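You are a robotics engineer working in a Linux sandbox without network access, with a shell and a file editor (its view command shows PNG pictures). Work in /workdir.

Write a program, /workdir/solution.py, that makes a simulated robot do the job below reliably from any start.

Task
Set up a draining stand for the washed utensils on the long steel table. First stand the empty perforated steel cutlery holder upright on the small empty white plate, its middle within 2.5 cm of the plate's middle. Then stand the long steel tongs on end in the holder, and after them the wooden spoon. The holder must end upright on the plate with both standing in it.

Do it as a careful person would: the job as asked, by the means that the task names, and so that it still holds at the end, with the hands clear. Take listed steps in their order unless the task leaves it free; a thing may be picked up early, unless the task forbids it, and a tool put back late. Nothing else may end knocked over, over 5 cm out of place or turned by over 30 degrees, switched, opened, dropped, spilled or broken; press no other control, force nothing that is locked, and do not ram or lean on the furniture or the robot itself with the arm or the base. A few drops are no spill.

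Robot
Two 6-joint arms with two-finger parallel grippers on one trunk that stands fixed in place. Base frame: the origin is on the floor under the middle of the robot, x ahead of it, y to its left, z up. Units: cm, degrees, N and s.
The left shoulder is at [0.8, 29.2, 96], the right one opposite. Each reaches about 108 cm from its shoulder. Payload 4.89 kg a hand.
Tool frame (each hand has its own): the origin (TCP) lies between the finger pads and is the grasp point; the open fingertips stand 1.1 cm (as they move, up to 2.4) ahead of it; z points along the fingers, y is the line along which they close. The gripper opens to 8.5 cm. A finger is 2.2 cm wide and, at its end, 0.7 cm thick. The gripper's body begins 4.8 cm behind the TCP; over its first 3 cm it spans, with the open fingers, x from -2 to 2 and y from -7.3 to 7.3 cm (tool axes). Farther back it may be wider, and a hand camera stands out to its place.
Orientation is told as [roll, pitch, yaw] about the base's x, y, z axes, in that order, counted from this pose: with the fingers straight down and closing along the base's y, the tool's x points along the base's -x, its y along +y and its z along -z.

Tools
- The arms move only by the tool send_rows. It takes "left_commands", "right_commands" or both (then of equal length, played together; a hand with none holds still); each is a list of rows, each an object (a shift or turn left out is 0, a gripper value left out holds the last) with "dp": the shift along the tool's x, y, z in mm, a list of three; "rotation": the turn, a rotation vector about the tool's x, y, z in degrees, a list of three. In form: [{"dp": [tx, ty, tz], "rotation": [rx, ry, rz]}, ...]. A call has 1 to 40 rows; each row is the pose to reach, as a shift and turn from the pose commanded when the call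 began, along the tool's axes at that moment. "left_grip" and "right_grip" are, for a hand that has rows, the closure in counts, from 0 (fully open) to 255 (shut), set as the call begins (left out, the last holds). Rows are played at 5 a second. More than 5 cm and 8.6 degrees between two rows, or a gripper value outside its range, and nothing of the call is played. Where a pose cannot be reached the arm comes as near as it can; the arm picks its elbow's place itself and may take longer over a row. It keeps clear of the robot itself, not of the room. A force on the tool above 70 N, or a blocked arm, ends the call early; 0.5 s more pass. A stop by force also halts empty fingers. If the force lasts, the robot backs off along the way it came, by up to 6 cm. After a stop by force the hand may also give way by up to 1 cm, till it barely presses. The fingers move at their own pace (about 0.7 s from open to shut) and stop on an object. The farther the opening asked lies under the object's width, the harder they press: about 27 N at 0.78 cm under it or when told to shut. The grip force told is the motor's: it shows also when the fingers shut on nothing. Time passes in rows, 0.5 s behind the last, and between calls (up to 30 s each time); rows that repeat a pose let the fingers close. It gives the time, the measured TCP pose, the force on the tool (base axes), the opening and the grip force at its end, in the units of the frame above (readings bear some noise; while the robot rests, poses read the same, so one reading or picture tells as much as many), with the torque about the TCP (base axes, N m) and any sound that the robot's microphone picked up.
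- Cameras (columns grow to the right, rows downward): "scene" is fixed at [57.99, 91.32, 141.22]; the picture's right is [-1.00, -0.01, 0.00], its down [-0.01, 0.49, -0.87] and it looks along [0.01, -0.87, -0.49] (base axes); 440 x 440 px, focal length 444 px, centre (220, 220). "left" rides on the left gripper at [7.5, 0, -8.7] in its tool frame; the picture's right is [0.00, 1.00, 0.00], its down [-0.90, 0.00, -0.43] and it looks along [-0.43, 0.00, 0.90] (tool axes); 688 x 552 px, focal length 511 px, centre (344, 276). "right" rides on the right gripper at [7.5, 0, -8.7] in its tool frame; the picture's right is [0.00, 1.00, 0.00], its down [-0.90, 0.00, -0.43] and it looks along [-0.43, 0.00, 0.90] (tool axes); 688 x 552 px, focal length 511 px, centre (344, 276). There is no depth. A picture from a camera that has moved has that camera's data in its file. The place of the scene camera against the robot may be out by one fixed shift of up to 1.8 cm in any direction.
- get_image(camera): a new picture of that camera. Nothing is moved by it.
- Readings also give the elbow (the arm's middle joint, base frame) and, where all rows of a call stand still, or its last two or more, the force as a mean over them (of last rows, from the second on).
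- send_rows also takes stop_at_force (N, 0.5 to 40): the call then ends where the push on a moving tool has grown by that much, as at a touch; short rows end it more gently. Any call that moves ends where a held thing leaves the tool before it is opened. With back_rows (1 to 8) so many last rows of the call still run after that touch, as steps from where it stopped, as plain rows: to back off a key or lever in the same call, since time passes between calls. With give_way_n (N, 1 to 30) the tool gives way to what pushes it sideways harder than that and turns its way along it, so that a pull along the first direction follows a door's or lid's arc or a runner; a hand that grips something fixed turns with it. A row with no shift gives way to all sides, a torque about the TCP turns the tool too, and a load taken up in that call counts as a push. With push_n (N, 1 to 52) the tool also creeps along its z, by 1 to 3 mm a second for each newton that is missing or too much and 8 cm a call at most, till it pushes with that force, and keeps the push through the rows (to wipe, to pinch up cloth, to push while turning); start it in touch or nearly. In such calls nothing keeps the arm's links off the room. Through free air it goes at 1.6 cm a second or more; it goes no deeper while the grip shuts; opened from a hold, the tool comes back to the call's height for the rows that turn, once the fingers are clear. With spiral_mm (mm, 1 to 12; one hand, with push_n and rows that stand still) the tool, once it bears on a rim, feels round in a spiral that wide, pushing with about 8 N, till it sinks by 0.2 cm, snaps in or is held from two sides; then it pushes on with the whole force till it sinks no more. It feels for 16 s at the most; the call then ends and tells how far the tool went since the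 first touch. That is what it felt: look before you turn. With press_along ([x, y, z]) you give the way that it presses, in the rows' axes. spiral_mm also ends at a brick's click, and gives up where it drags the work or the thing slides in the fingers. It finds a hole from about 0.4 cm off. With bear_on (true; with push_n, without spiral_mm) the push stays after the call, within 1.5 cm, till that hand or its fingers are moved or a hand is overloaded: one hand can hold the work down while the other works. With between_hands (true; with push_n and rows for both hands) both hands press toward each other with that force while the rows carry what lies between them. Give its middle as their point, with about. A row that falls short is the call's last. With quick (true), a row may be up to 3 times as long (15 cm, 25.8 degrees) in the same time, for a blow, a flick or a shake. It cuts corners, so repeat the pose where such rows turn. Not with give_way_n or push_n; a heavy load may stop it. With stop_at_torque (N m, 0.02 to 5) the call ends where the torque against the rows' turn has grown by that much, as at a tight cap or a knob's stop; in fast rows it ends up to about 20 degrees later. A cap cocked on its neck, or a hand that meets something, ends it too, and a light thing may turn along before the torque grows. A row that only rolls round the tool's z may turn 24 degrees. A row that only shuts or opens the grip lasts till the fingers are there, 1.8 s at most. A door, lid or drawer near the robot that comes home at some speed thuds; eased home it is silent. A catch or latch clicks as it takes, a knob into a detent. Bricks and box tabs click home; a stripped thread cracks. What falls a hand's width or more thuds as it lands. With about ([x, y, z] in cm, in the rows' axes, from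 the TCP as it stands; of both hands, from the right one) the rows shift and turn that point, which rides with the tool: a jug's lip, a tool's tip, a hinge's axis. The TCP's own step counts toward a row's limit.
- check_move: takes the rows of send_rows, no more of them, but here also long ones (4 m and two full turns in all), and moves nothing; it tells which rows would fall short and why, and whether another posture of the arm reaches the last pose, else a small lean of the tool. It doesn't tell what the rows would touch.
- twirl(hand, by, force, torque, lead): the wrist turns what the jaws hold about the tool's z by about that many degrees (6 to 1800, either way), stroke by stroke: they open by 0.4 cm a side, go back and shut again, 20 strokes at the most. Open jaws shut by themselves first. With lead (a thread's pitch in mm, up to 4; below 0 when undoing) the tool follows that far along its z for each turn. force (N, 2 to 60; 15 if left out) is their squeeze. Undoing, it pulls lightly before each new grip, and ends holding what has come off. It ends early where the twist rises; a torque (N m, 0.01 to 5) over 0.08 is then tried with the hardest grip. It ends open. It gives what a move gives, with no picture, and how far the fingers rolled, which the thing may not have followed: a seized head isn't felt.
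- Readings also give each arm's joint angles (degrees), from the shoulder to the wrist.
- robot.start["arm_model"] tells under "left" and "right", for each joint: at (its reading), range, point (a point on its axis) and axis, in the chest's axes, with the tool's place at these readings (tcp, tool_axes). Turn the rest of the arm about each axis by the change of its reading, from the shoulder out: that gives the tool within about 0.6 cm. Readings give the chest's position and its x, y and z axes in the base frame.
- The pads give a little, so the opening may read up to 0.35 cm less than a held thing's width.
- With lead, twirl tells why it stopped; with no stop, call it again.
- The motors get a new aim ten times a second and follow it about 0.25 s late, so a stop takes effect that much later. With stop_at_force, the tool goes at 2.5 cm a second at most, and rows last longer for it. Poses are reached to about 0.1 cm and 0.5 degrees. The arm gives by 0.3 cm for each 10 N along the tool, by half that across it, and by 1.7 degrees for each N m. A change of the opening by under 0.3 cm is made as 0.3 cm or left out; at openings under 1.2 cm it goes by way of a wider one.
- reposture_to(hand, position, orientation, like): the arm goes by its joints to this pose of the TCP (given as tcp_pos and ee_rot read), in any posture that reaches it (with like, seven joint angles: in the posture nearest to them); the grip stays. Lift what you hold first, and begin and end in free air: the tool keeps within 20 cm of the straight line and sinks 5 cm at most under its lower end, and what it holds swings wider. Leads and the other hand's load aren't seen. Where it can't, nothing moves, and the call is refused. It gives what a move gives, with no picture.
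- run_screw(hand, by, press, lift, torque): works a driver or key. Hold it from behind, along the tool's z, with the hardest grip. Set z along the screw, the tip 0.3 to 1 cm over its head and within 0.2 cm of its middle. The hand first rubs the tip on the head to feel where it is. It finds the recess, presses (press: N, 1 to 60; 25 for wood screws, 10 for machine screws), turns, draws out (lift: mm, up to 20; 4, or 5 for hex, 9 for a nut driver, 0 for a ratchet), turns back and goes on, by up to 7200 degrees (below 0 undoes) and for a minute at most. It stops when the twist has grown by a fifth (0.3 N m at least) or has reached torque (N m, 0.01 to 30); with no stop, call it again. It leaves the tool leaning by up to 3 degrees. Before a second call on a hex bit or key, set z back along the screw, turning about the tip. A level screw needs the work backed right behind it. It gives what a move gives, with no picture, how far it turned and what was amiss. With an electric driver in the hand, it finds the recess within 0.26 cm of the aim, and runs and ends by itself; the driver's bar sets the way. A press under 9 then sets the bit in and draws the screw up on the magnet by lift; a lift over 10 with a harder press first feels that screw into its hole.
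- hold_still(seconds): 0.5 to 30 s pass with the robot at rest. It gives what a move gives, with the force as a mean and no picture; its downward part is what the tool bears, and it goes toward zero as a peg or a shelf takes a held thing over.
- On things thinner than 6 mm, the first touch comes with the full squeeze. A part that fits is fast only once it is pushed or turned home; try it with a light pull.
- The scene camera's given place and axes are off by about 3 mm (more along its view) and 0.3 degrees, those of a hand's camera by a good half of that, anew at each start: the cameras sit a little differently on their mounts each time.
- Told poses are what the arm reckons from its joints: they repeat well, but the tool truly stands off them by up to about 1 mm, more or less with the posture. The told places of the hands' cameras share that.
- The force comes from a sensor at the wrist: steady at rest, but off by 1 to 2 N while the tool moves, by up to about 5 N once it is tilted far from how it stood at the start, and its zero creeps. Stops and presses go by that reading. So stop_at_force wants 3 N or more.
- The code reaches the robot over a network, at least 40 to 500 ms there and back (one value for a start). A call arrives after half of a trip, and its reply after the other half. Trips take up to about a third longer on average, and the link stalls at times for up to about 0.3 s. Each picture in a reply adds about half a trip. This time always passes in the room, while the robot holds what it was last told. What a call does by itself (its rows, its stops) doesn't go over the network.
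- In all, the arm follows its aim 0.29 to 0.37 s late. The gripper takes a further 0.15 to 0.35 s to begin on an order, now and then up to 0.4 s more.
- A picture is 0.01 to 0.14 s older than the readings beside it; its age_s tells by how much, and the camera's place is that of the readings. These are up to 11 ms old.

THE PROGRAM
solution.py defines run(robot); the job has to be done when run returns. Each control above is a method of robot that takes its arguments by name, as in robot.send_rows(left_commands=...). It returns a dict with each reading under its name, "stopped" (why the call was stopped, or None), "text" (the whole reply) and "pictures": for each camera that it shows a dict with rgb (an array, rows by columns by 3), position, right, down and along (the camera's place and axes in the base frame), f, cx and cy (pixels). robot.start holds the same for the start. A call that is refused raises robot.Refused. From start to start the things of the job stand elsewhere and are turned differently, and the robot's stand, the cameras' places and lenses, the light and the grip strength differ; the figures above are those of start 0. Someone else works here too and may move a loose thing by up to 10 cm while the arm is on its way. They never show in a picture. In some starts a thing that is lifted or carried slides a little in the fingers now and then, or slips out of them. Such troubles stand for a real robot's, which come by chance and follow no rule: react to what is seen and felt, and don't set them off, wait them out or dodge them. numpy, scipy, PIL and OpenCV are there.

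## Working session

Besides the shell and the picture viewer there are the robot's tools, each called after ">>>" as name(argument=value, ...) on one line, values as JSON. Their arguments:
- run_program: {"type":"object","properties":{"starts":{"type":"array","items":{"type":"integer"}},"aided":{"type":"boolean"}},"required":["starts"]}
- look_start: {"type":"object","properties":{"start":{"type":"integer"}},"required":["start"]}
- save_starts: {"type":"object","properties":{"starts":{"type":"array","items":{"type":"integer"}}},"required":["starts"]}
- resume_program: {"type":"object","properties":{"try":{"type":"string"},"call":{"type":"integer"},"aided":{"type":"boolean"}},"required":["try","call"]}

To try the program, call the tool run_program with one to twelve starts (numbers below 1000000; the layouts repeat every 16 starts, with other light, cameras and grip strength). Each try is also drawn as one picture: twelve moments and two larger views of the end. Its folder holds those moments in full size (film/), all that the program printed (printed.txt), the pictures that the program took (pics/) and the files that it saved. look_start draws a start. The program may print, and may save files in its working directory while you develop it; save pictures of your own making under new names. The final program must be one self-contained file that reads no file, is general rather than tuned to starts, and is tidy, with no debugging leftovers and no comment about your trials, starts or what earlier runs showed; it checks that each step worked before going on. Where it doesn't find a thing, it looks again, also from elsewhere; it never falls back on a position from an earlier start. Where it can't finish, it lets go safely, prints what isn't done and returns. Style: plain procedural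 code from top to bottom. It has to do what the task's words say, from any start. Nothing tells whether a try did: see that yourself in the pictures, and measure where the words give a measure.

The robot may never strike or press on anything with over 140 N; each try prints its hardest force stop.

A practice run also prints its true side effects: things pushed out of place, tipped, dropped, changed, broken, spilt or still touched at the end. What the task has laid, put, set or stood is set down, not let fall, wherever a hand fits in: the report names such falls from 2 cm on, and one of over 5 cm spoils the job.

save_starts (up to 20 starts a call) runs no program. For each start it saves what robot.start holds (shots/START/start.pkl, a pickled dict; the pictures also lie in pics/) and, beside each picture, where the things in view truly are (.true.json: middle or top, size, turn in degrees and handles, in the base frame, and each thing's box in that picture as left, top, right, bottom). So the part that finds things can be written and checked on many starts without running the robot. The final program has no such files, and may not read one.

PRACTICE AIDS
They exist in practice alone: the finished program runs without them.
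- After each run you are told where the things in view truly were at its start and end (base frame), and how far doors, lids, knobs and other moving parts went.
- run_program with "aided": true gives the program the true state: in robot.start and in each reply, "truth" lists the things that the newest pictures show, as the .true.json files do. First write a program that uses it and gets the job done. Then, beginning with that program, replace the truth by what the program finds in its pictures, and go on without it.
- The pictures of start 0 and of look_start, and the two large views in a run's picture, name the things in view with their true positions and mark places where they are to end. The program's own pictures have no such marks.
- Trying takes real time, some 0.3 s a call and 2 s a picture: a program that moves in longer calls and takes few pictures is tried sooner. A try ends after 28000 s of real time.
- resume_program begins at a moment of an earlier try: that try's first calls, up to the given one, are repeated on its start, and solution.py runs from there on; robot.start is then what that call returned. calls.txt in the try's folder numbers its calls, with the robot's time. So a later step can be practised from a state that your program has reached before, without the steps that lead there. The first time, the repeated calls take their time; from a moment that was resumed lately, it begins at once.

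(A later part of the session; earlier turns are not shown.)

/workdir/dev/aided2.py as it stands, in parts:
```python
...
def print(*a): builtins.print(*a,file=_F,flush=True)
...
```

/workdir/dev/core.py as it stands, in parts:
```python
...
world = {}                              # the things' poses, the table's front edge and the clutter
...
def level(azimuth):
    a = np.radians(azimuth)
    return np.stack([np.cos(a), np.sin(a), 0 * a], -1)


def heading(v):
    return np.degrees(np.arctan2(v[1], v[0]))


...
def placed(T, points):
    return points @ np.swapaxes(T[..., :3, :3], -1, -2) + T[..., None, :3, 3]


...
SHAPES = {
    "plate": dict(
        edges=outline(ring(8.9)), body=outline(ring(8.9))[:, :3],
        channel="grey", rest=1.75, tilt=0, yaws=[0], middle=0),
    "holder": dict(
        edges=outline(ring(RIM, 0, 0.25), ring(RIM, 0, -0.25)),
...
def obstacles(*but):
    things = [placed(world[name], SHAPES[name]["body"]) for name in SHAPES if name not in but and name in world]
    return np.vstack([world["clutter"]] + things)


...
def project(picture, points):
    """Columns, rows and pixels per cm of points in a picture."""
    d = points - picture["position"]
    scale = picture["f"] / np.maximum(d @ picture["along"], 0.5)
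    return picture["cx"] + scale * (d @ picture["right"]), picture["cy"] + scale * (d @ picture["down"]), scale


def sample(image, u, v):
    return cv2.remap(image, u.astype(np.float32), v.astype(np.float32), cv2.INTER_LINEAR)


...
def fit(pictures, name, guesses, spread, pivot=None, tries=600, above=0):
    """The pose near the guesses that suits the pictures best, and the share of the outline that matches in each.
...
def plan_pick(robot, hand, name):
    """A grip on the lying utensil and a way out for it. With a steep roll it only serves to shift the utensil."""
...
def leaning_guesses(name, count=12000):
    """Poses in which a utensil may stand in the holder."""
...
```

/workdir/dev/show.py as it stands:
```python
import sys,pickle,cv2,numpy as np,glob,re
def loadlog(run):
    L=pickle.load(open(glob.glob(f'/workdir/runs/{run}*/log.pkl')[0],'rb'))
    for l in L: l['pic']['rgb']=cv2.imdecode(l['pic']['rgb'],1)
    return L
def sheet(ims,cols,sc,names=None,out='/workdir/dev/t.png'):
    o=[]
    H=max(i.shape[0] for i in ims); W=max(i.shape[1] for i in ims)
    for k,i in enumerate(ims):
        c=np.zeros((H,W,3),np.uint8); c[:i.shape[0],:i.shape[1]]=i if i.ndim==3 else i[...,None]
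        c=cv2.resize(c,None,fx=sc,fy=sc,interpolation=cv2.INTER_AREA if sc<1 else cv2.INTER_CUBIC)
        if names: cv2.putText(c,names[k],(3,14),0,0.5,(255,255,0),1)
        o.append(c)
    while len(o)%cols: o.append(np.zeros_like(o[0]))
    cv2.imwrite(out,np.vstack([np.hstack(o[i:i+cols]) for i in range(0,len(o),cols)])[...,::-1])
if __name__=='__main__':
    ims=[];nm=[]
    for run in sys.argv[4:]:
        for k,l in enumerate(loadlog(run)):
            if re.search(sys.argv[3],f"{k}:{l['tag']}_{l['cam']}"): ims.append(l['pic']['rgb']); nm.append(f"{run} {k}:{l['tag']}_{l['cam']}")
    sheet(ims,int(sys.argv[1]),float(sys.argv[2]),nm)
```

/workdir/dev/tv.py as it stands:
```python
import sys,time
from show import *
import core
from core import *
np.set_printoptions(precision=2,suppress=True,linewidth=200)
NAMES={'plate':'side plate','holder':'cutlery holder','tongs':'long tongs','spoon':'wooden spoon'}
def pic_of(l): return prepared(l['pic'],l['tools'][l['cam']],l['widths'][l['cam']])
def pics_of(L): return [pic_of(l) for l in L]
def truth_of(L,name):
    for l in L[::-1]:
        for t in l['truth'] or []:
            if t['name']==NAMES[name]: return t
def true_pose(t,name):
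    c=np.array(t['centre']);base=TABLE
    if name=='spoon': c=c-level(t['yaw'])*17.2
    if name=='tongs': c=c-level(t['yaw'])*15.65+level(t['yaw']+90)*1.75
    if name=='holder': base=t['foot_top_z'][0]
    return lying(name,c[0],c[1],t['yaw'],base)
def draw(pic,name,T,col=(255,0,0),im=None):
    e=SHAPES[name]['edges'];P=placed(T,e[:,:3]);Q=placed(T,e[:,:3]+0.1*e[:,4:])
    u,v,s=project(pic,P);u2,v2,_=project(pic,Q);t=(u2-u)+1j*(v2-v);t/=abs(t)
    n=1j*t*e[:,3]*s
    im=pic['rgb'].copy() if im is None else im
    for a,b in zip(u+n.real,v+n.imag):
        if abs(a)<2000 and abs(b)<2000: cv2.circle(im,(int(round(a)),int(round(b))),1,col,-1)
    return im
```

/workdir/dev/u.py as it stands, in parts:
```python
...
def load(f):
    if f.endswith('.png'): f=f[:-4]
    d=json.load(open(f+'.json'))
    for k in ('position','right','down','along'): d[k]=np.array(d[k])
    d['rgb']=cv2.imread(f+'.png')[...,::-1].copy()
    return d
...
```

View /workdir/dev/t.png

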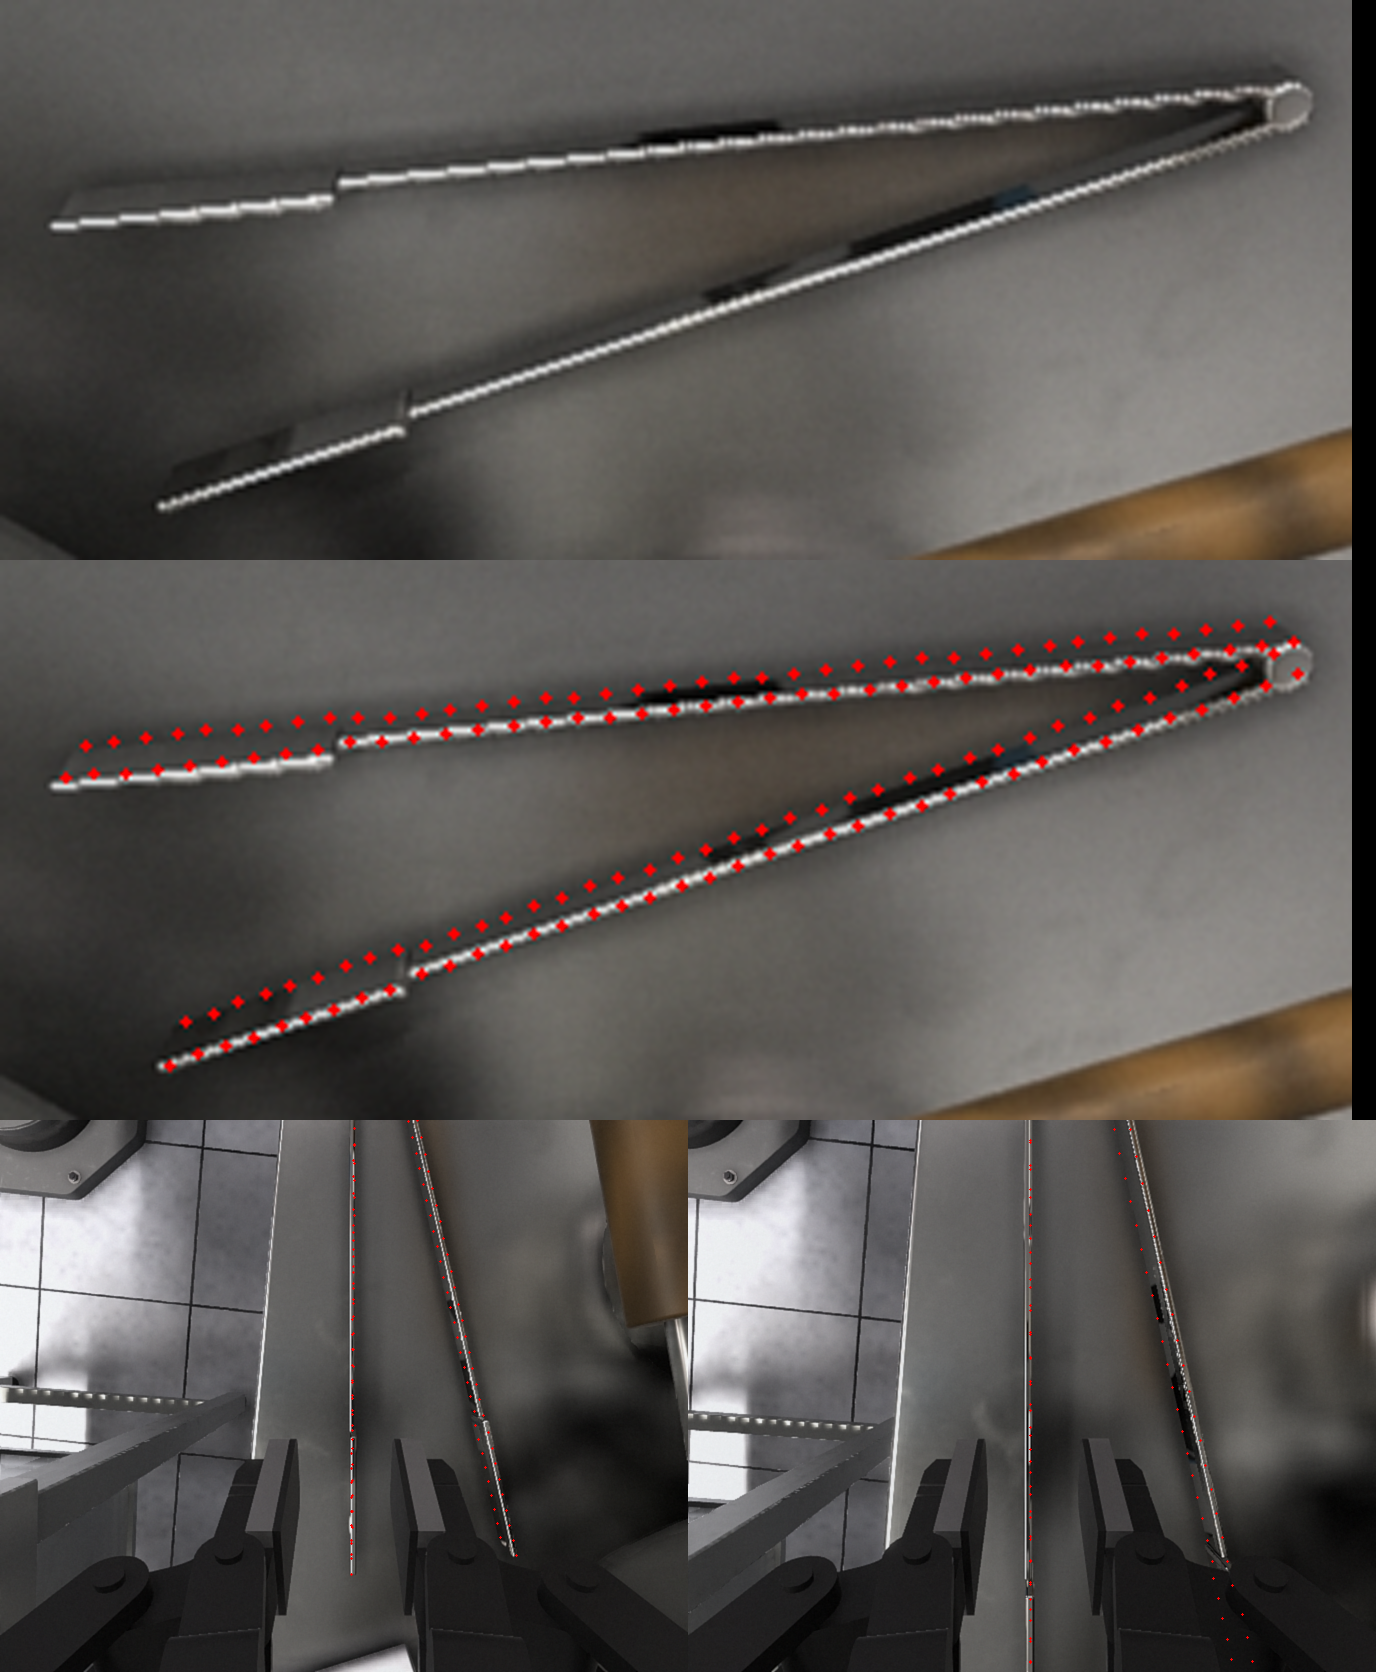

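```bash
cd /workdir/dev; cat > t3.py <<'E'
from tv import *
from scipy.optimize import minimize
sets=[]
for run in ('009_start16','009_start20','009_start28','009_start19'):
    L=loadlog(run);sets.append((pics_of([L[k] for k in (8,9,10,11,14,15)]),true_pose(truth_of(L,'tongs'),'tongs')))
# ridge strength across each arm at fixed heights, truth pose, averaged over views
def line(T0,arm,s0,s1,dz,dw):
    s=np.linspace(s0,s1,30);yaw=heading(T0[:3,0])
    return np.array([*T0[:2,3],85+dz])+level(yaw)*s[:,None]+level(yaw+90)*(arm*(0.35+dw+s*np.tan(np.radians(7))))[:,None]
for arm in (1,-1):
  for s0,s1 in ((3,12),(13,23),(25,31)):
    zs=np.arange(1.2,3.2,0.05);ws=np.arange(-0.8,0.8,0.05);out=[]
    for P,T0 in sets:
        S=np.zeros((len(zs),len(ws)))
        for p in P:
            r=cv2.GaussianBlur(p['grey'],(0,0),1.0)-cv2.GaussianBlur(p['grey'],(0,0),3)
            X=np.array([[line(T0,arm,s0,s1,z,w) for w in ws] for z in zs]).reshape(-1,30,3)
            u,v,_=project(p,X);S+=(np.clip(sample(r,u,v),-.1,.15)*sample(p['free'],u,v)).mean(1).reshape(S.shape)
        i,j=np.unravel_index(S.argmax(),S.shape);out.append((zs[i],ws[j]))
    print(arm,s0,s1,np.array(out).T.tolist().__repr__()[:0],np.array(out)[:,0],np.array(out)[:,1])
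E
python3 t3.py
cat > t4.py <<'E'
from tv import *
import pickle,glob
W=pickle.load(open(glob.glob(f'../runs/{sys.argv[1]}*/world.pkl')[0],'rb'));world.update(W)
L=loadlog(sys.argv[1]);world['tongs']=true_pose(truth_of(L[:10],'tongs'),'tongs')
cm=cv2.applyColorMap(np.arange(256,dtype=np.uint8)[:,None],cv2.COLORMAP_TURBO)[:,0,::-1]
sc=18;im=np.full((40*sc,75*sc,3),255,np.uint8)
def px(p): return int((p[1]+78)*sc),int((p[0]-58)*sc)
P=obstacles('tongs')
for x in range(60,100,5): cv2.line(im,px([x,-80]),px([x,0]),(220,220,220));cv2.putText(im,str(x),px([x,-78]),0,0.4,(0,0,0))
for y in range(-75,0,5): cv2.line(im,px([50,y]),px([100,y]),(220,220,220));cv2.putText(im,str(y),px([59,y]),0,0.4,(0,0,0))
for p in P[np.argsort(P[:,2])]: cv2.circle(im,px(p),3,[int(c) for c in cm[int(np.clip((p[2]-85)/35*255,0,255))]],-1)
cv2.line(im,px([world['edge'],-80]),px([world['edge'],0]),(0,0,0),2);print(world['edge'])
for p in placed(world['tongs'],SHAPES['tongs']['body']): cv2.circle(im,px(p),2,(0,0,0),-1)
core.reachable=lambda *a:True
t=time.time();G,o,held,way,only=plan_pick(None,'right','tongs');print(time.time()-t,G[:3,3],G[:3,1],only)
for T,col in zip(way[1:],[(255,0,0),(255,0,255),(0,0,255),(0,150,0)]):
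    print(T[:3,3],T[:3,1])
    for p in placed(T@held,SHAPES['tongs']['body']): cv2.circle(im,px(p),2,col,-1)
cv2.imwrite('t.png',im[...,::-1])
E
python3 t4.py 011_start32
```

```text
1 3 12  [1.9  1.2  1.85 1.75] [ 0.15  0.1   0.   -0.15]
1 13 23  [1.85 1.2  1.7  1.35] [0.1  0.1  0.   0.05]
1 25 31  [2.95 1.95 2.75 2.3 ] [-0.1   0.05 -0.2  -0.05]
-1 3 12  [1.9  1.2  1.65 1.45] [-0.05  0.    0.    0.05]
-1 13 23  [1.8 1.2 1.6 1.4] [-0.1  0.   0.   0. ]
-1 25 31  [2.75 1.95 2.65 2.4 ] [-0.15 -0.15  0.   -0.05]
64.75
0.14455318450927734 [ 69.09 -46.22  87.79] [0.99 0.1  0.09] False
[ 66.26 -44.23  90.54] [ 1.   -0.03  0.  ]
[ 66.26 -44.23 121.  ] [ 1.   -0.03  0.  ]
```

View /workdir/dev/t.png

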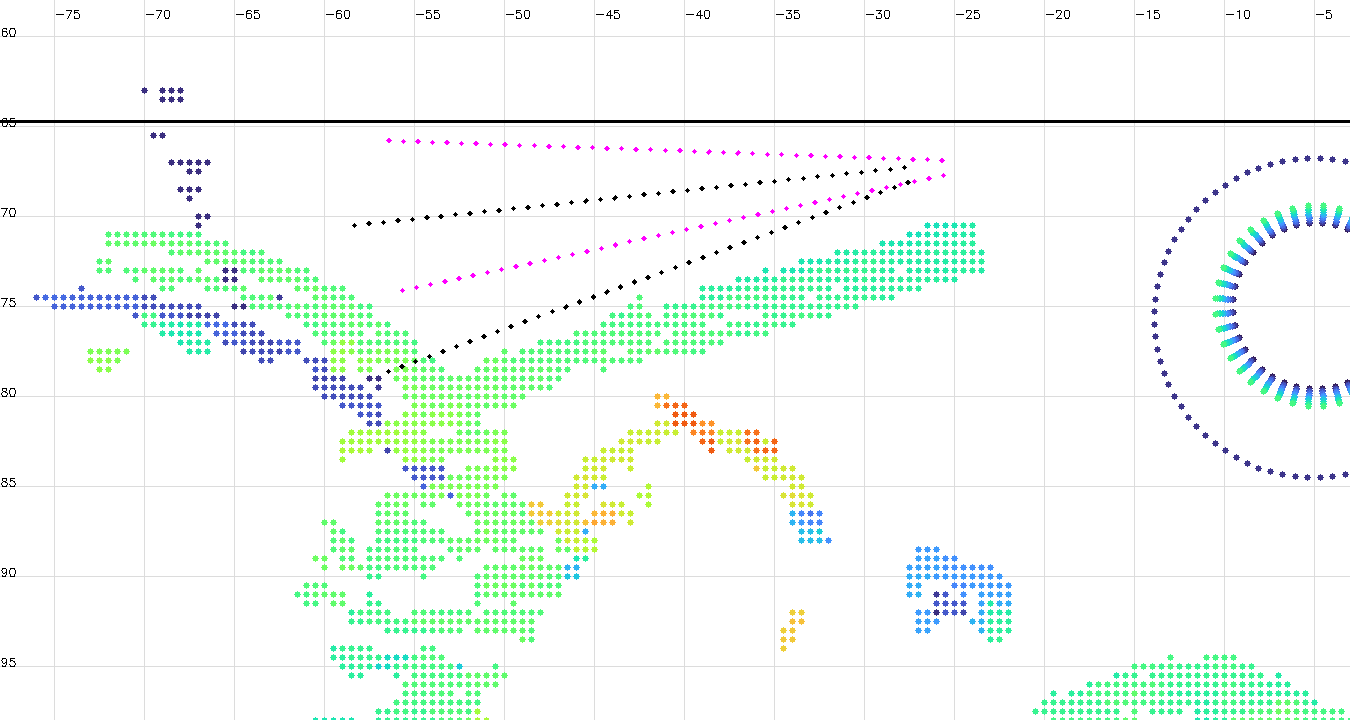

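```bash
cd /workdir/dev; cat > t2.py <<'E'
from tv import *
L=loadlog('006_start2');world['holder']=true_pose(truth_of(L[:26],'holder'),'holder')
P=pics_of(L[24:26]);n='tongs'
T,sh=fit(P,n,leaning_guesses(n),[0.8,0.4,0.4,15,2.5,2.5],tries=1500,above=99)
ims=[]
for p in P:
    u,v,_=project(p,placed(T,SHAPES['tongs']['body']));a,c=int(u.mean())-100,int(v.max())-260
    ims+=[i[c:c+275,a:a+230] for i in(p['rgb'],draw(p,'tongs',T))]
sheet(ims,4,1.9)
E
python3 t2.py
```

```text
(no output)
```

View /workdir/dev/t.png

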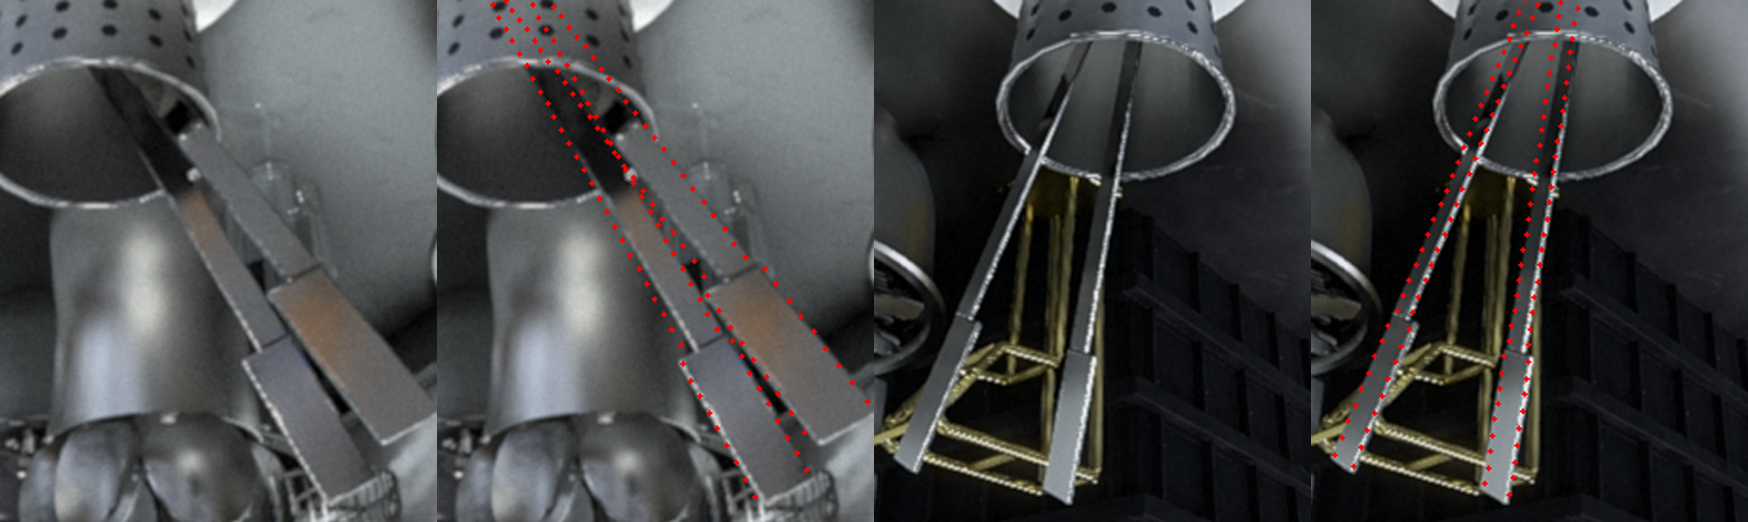

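```bash
cd /workdir; ls; ls dev runs; sed -n 1,330p dev/core.py
```

```text
__pycache__
dev
pics
runs
shots
solution.py
start0
dev:
aided.py
aided2.py
build.sh
core.py
harness.py
kin.py
m1.py
m2.py
mont.py
ob.py
ov_l.png
ov_r.png
ov_s.png
overview.py
show.py
t.png
t1.png
t1.py
t2.py
t3.py
t4.py
tv.py
u.py
vis.py

runs:
002_start0
003_start0
004_start0
005_start0
005_start1
005_start2
005_start3
005_start5
005_start6
006_start1
006_start2
006_start3
006_start6
007_start1
008_start2
009_start16
009_start19
009_start20
009_start23
009_start25
009_start28
010_start17
010_start18
010_start21
010_start22
011_start32
"""Set up a draining stand: the cutlery holder on the plate, then the tongs and the spoon in the holder.

Units are cm and degrees; poses are 4 x 4 matrices in the base frame. Things are found by matching their outlines
to the edges in the hand cameras' pictures. What else stands on the table is measured by stereo and kept clear of.
"""
import itertools

import cv2
import numpy as np
from scipy import fft, ndimage
from scipy.spatial import cKDTree
from scipy.spatial.transform import Rotation

UP = np.array([0.0, 0.0, 1.0])
FINGERS_DOWN = np.diag([-1.0, 1.0, -1.0])
CAMERA = np.array([7.5, 0.0, -8.7])     # in the tool frame
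CAMERA_TILT = 25.4
OPEN = 8.5
SIDE = {"left": 1, "right": -1}
OTHER = {"left": "right", "right": "left"}

TABLE = 85.0
CARRY = TABLE + 36                      # utensils are turned on end at this height
PLATE_WELL = 0.7                        # the plate's middle, over the table
HOLDER_DEPTH = 13.0                     # from the middle of the rim down to the floor inside
RIM = 5.45
TONGS_SPREAD = 7.0                      # each arm's angle to the middle line
SEEN = 0.27                             # least share of an outline that has to match

now = {}                                # the robot's newest readings
world = {}                              # the things' poses, the table's front edge and the clutter
standing = []                           # the utensils that are in the holder
chance = np.random.default_rng(0)


# ---------------------------------------------------------------- geometry

def unit(v):
    return np.asarray(v, float) / np.linalg.norm(v, axis=-1, keepdims=True)


def level(azimuth):
    a = np.radians(azimuth)
    return np.stack([np.cos(a), np.sin(a), 0 * a], -1)


def heading(v):
    return np.degrees(np.arctan2(v[1], v[0]))


def turn(axis, degrees):
    return Rotation.from_rotvec(unit(axis) * degrees, degrees=True).as_matrix()


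def rotvec(R):
    return Rotation.from_matrix(R).as_rotvec(degrees=True)


def pose(p, R=np.eye(3)):
    T = np.zeros(np.shape(p)[:-1] + (4, 4))
    T[..., :3, :3], T[..., :3, 3], T[..., 3, 3] = R, p, 1
    return T


def axes(x, z):
    """The rotation with this x axis and its z axis as near to z as can be."""
    y = unit(np.cross(z, x))
    return np.stack([unit(x), y, np.cross(unit(x), y)], -1)


def shifted(T, shift):
    return pose(T[:3, 3] + shift, T[:3, :3])


def backed(T, distance):
    return shifted(T, -T[:3, 2] * distance)


def turned(T, point, axis, degrees):
    return pose(point, turn(axis, degrees)) @ shifted(T, -point)


def placed(T, points):
    return points @ np.swapaxes(T[..., :3, :3], -1, -2) + T[..., None, :3, 3]


def apart(A, B):
    """Horizontal distance between two poses."""
    return np.linalg.norm(A[:2, 3] - B[:2, 3])


def between(poses, cm, degrees, ease=False):
    """Small steps through the poses, without the first one."""
    steps = []
    for A, B in zip(poses, poses[1:]):
        shift, twist = B[:3, 3] - A[:3, 3], rotvec(A[:3, :3].T @ B[:3, :3])
        length = max(np.linalg.norm(shift) / cm, np.linalg.norm(twist) / degrees) * (1.5 if ease else 1)
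        t = np.linspace(0, 1, int(length) + 2)[1:, None]
        t = t * t * (3 - 2 * t) if ease else t
        steps += list(pose(A[:3, 3] + t * shift, A[:3, :3] @ Rotation.from_rotvec(t * twist, degrees=True).as_matrix()))
    return steps


# ---------------------------------------------------------------- shapes of the things and of the hand

def outline(*lines):
    """Rows of (point, offset, direction) along lines of (x, y, z, offset); the offset is across the line of sight."""
    rows = []
    for line in lines:
        line = np.array(line, float)
        for a, b in zip(line, line[1:]):
            n = max(1, round(np.linalg.norm(b[:3] - a[:3]) / 0.8))
            rows += [np.r_[a + (b - a) * (k + 0.5) / n, unit(b[:3] - a[:3])] for k in range(n)]
    return np.array(rows)


def ring(radius, z=0, offset=0):
    return [[*(radius * level(a))[:2], z, offset] for a in range(0, 361, 9)]


def tongs_lines():
    lines = []
    for arm, edge in itertools.product((1, -1), (1, -1)):
        for start, end, half in ((0.2, 24.3, 0.95), (24.3, 31.5, 1.3)):
            lines.append([[s, arm * (0.35 + s * np.tan(np.radians(TONGS_SPREAD))), edge * half, 0] for s in (start, end)])
    return lines


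def spoon_bowl(z=0):
    half = [(27, 1.1), (29.5, 2.2), (31.3, 2.65), (33, 2), (34.4, 0.6)]
    return [[s, w, z, 0] for s, w in half + [(s, -w) for s, w in half[::-1]]]


# A round thing's origin is the middle of its rim. A utensil's origin is its foot, with x along it.
# "rest" is the height of the origin on the table, "pinch" the opening at which the fingers hold the thing.
SHAPES = {
    "plate": dict(
        edges=outline(ring(8.9)), body=outline(ring(8.9))[:, :3],
        channel="grey", rest=1.75, tilt=0, yaws=[0], middle=0),
    "holder": dict(
        edges=outline(ring(RIM, 0, 0.25), ring(RIM, 0, -0.25)),
        body=outline(*[ring(5.6 - 0.075 * d, -d) for d in np.arange(0, 13.5, 1.2)])[:, :3],
        channel="grey", rest=13.3, tilt=0, yaws=[0], middle=0, pinch=(0.5, 1.3)),
    "tongs": dict(
        edges=outline(*tongs_lines()), body=outline(*tongs_lines())[:, :3],
        channel="grey", rest=0.95, tilt=0.7, yaws=np.arange(0, 360, 1.0), middle=16.5, pinch=(0.1, 0.6)),
    "spoon": dict(
        edges=outline([[0, 0, 0, 0.8], [27, 0, 0, 0.8]], [[0, 0, 0, -0.8], [27, 0, 0, -0.8]],
                      [[0, -0.8, 0, 0], [0, 0.8, 0, 0]], spoon_bowl()),
        body=outline(*[[[0, y, z, 0], [27, y, z, 0]] for y, z in ((0.8, 0), (-0.8, 0), (0, 0.8), (0, -0.8))],
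                     spoon_bowl(0.6), spoon_bowl(-0.6))[:, :3],
        channel="wood", rest=0.8, tilt=0, yaws=np.arange(0, 360, 2.0), middle=17.8, pinch=(1.2, 2.0)),
}


def lying(name, x, y, yaw, base=TABLE):
    shape = SHAPES[name]
    return pose([x, y, base + shape["rest"]], turn(UP, yaw) @ turn([0, -1, 0], shape["tilt"]))


def middle(name, T):
    return T[:3, 3] + T[:3, 0] * SHAPES[name]["middle"]


def hand_boxes(width):
    """Fingers, knuckles, body, camera and wrist as (x from, to, |y| from, to, z from, to) in the tool frame."""
    half = width / 2
    return np.array([
        [-1.2, 1.2, half - 0.1, half + 1.1, -1.6, 2.4 - width ** 2 / 60],
        [-2.0, 2.0, half - 0.1, half + 3.6, -4.8, -1.4],
        [-2.0, 2.0, 0, min(7.3, 5.8 + 0.35 * width), -9.6, -4.8],
        [-5.6, 4.0, 0, 4.0, -18, -8],
        [3.5, 9.9, 0, 1.8, -12, -7.8],
        [-6.0, 6.0, 0, 6.0, -30, -18]])


def hand_gap(poses, width, points):
    """The least distance between the points and the hand on its way through the poses."""
    boxes, gap = hand_boxes(width), 9.0
    for T in between(poses[:1] + poses, 1.5, 5):
        p = (points - T[:3, 3]) @ T[:3, :3]
        p[:, 1] = abs(p[:, 1])
        p = p[(abs(p[:, 0]) < 13) & (p[:, 1] < 11) & (p[:, 2] < 6), None]
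        outside = np.maximum(np.maximum(boxes[:, 0::2] - p, p - boxes[:, 1::2]), 0)
        gap = np.linalg.norm(outside, axis=-1).min(initial=gap)
    return gap


def thing_gap(poses, name, tree):
    """The least distance between the tree's points and the thing on its way through the poses."""
    way = np.array(between(poses[:1] + poses, 1.0, 2.5))
    return min(9.0, tree.query(placed(way, SHAPES[name]["body"]), distance_upper_bound=3)[0].min())


def obstacles(*but):
    things = [placed(world[name], SHAPES[name]["body"]) for name in SHAPES if name not in but and name in world]
    return np.vstack([world["clutter"]] + things)


# ---------------------------------------------------------------- moving

def tool(hand):
    R = Rotation.from_euler("xyz", now[hand + "_ee_rot"], degrees=True).as_matrix()
    return pose(now[hand + "_tcp_pos"], R @ FINGERS_DOWN)


def rows_for(hand, poses):
    relative = np.linalg.inv(tool(hand)) @ np.array(poses)
    return [{"dp": (T[:3, 3] * 10).tolist(), "rotation": rotvec(T[:3, :3]).tolist()} for T in relative]


def play(robot, hand, poses, width=None, **options):
    """Play the poses as rows; True if nothing stopped them."""
    if width is not None:
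        options[hand + "_grip"] = round(255 * (1 - width / OPEN))
    for first in range(0, len(poses), 40):
        now.update(robot.send_rows(**{hand + "_commands": rows_for(hand, poses[first:first + 40])}, **options))
        if now["stopped"]:
            return False
    return True


def move(robot, hand, poses, cm=4.5, degrees=8, width=None):
    """Go through free air, at so many cm and degrees a row at most; True if the hand arrived."""
    played = play(robot, hand, between([tool(hand)] + poses, cm, degrees, ease=True), width)
    return played and np.linalg.norm(tool(hand)[:3, 3] - poses[-1][:3, 3]) < 1


def feel(robot, hand, poses, cm, force):
    """Go slowly till the hand touches something; True if it did."""
    return not play(robot, hand, between([tool(hand)] + poses, cm, 2), stop_at_force=force)


def grip(robot, hand, width):
    play(robot, hand, [tool(hand)] * 6, width)


def holds(hand, name):
    least, most = SHAPES[name]["pinch"]
    return least < now[hand + "_gripper_width"] < most and now[hand + "_finger_force"] > 5


def reachable(robot, hand, poses):
    try:
        return "every row is in reach" in robot.check_move(**{hand + "_commands": rows_for(hand, poses)})["text"]
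    except robot.Refused:
        return False


def outward(hand, point):
    """The azimuth of a point as seen from the foot of an arm."""
    return heading(point - np.array(now["arm_model"][hand]["point"][0]))


def park(robot, hand):
    move(robot, hand, [pose([44, 34 * SIDE[hand], CARRY + 4], FINGERS_DOWN)], width=OPEN)


# ---------------------------------------------------------------- pictures

def viewpoint(target, azimuth, slant, distance):
    """The tool pose at which the camera looks at the target, slant degrees off straight down."""
    along = level(azimuth) * np.sin(np.radians(slant)) - UP * np.cos(np.radians(slant))
    R = turn(UP, azimuth) @ turn([0, -1, 0], slant - CAMERA_TILT) @ FINGERS_DOWN
    return pose(np.asarray(target) - along * distance - R @ CAMERA, R)


def project(picture, points):
    """Columns, rows and pixels per cm of points in a picture."""
    d = points - picture["position"]
    scale = picture["f"] / np.maximum(d @ picture["along"], 0.5)
    return picture["cx"] + scale * (d @ picture["right"]), picture["cy"] + scale * (d @ picture["down"]), scale


def sample(image, u, v):
    return cv2.remap(image, u.astype(np.float32), v.astype(np.float32), cv2.INTER_LINEAR)


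def prepared(picture, T, width):
    """The picture with its brightness, its wood colour and a mask of what the hand's own fingers leave free."""
    rgb = picture["rgb"].astype(np.float32)
    r, g, b = cv2.split(cv2.GaussianBlur(rgb, (0, 0), 0.7))
    wood = np.minimum((r - b) / (r + b + 40), 2.5 * (r - g) / (r + g + 40))
    free = np.ones(r.shape, np.float32)
    for box, side in itertools.product(hand_boxes(width)[:2], (1, -1)):
        corners = np.array(list(itertools.product(box[:2], side * box[2:4], box[4:])))
        pixels = np.stack(project(picture, placed(T, corners))[:2], -1)
        cv2.fillConvexPoly(free, cv2.convexHull(pixels.astype(np.int32)), 0)
    return dict(picture, grey=np.log(rgb.mean(2) + 15), wood=3 * np.clip(wood, 0.05, 0.3),
                free=cv2.erode(free, np.ones((7, 7)), borderValue=0))


def look(robot, hand, T=None):
    """A picture from the hand's camera, taken where the hand is or, with open fingers, at T."""
    if T is not None:
        move(robot, hand, [T], width=OPEN)
    picture = robot.get_image(camera=hand)["pictures"][hand]
    return prepared(picture, tool(hand), now[hand + "_gripper_width"])


def edge_field(image):
    """Edges as complex numbers: up to 1 in size, at twice the gradient's angle so that its sign doesn't count."""
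    g = cv2.Sobel(image, cv2.CV_32F, 1, 0) + 1j * cv2.Sobel(image, cv2.CV_32F, 0, 1)
    return g * g / (abs(g) ** 2 + 0.25)


def search(pictures, name, base=TABLE, cell=0.125):
    """Poses at which the thing might rest anywhere on the table, the best first."""
    shape = SHAPES[name]
    edges = shape["edges"][shape["edges"][:, 2] >= 0]
    x, y = np.meshgrid(np.arange(48, 104, cell), np.arange(-85, 80, cell))
    plane = np.stack([x, y, np.full_like(x, base + shape["rest"] + edges[0, 2])], -1)
    field, views = 0, 0.5
    for picture in pictures:
        u, v, _ = project(picture, plane)
        free = cv2.erode(sample(picture["free"], u, v), np.ones((3, 3))) > 0.99
        field = field + free * edge_field(sample(cv2.GaussianBlur(picture[shape["channel"]], (0, 0), 0.6), u, v))
        views = views + free
    field = ndimage.gaussian_filter(field / views, 1.2)[::2, ::2].astype(np.complex64)
    along = edges[:, 4] + 1j * edges[:, 5]
    spots = (edges[:, 0] + 1j * edges[:, 1] + 1j * along * edges[:, 3]) / (2 * cell)
    size = [fft.next_fast_len(n + int(abs(spots).max()) + 1) for n in field.shape]
    spectrum, peaks = fft.fft2(field, size), []
    for yaw in shape["yaws"]:
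        spin = np.exp(1j * np.radians(yaw))
        at = np.round(spots * spin)
        stamp = np.zeros(size, np.complex64)
        np.add.at(stamp, (at.imag.astype(int), at.real.astype(int)), -(along * spin) ** 2)
        score = fft.ifft2(spectrum * fft.fft2(stamp).conj()).real[:field.shape[0], :field.shape[1]]
        i, j = np.unravel_index(score.argmax(), score.shape)
```

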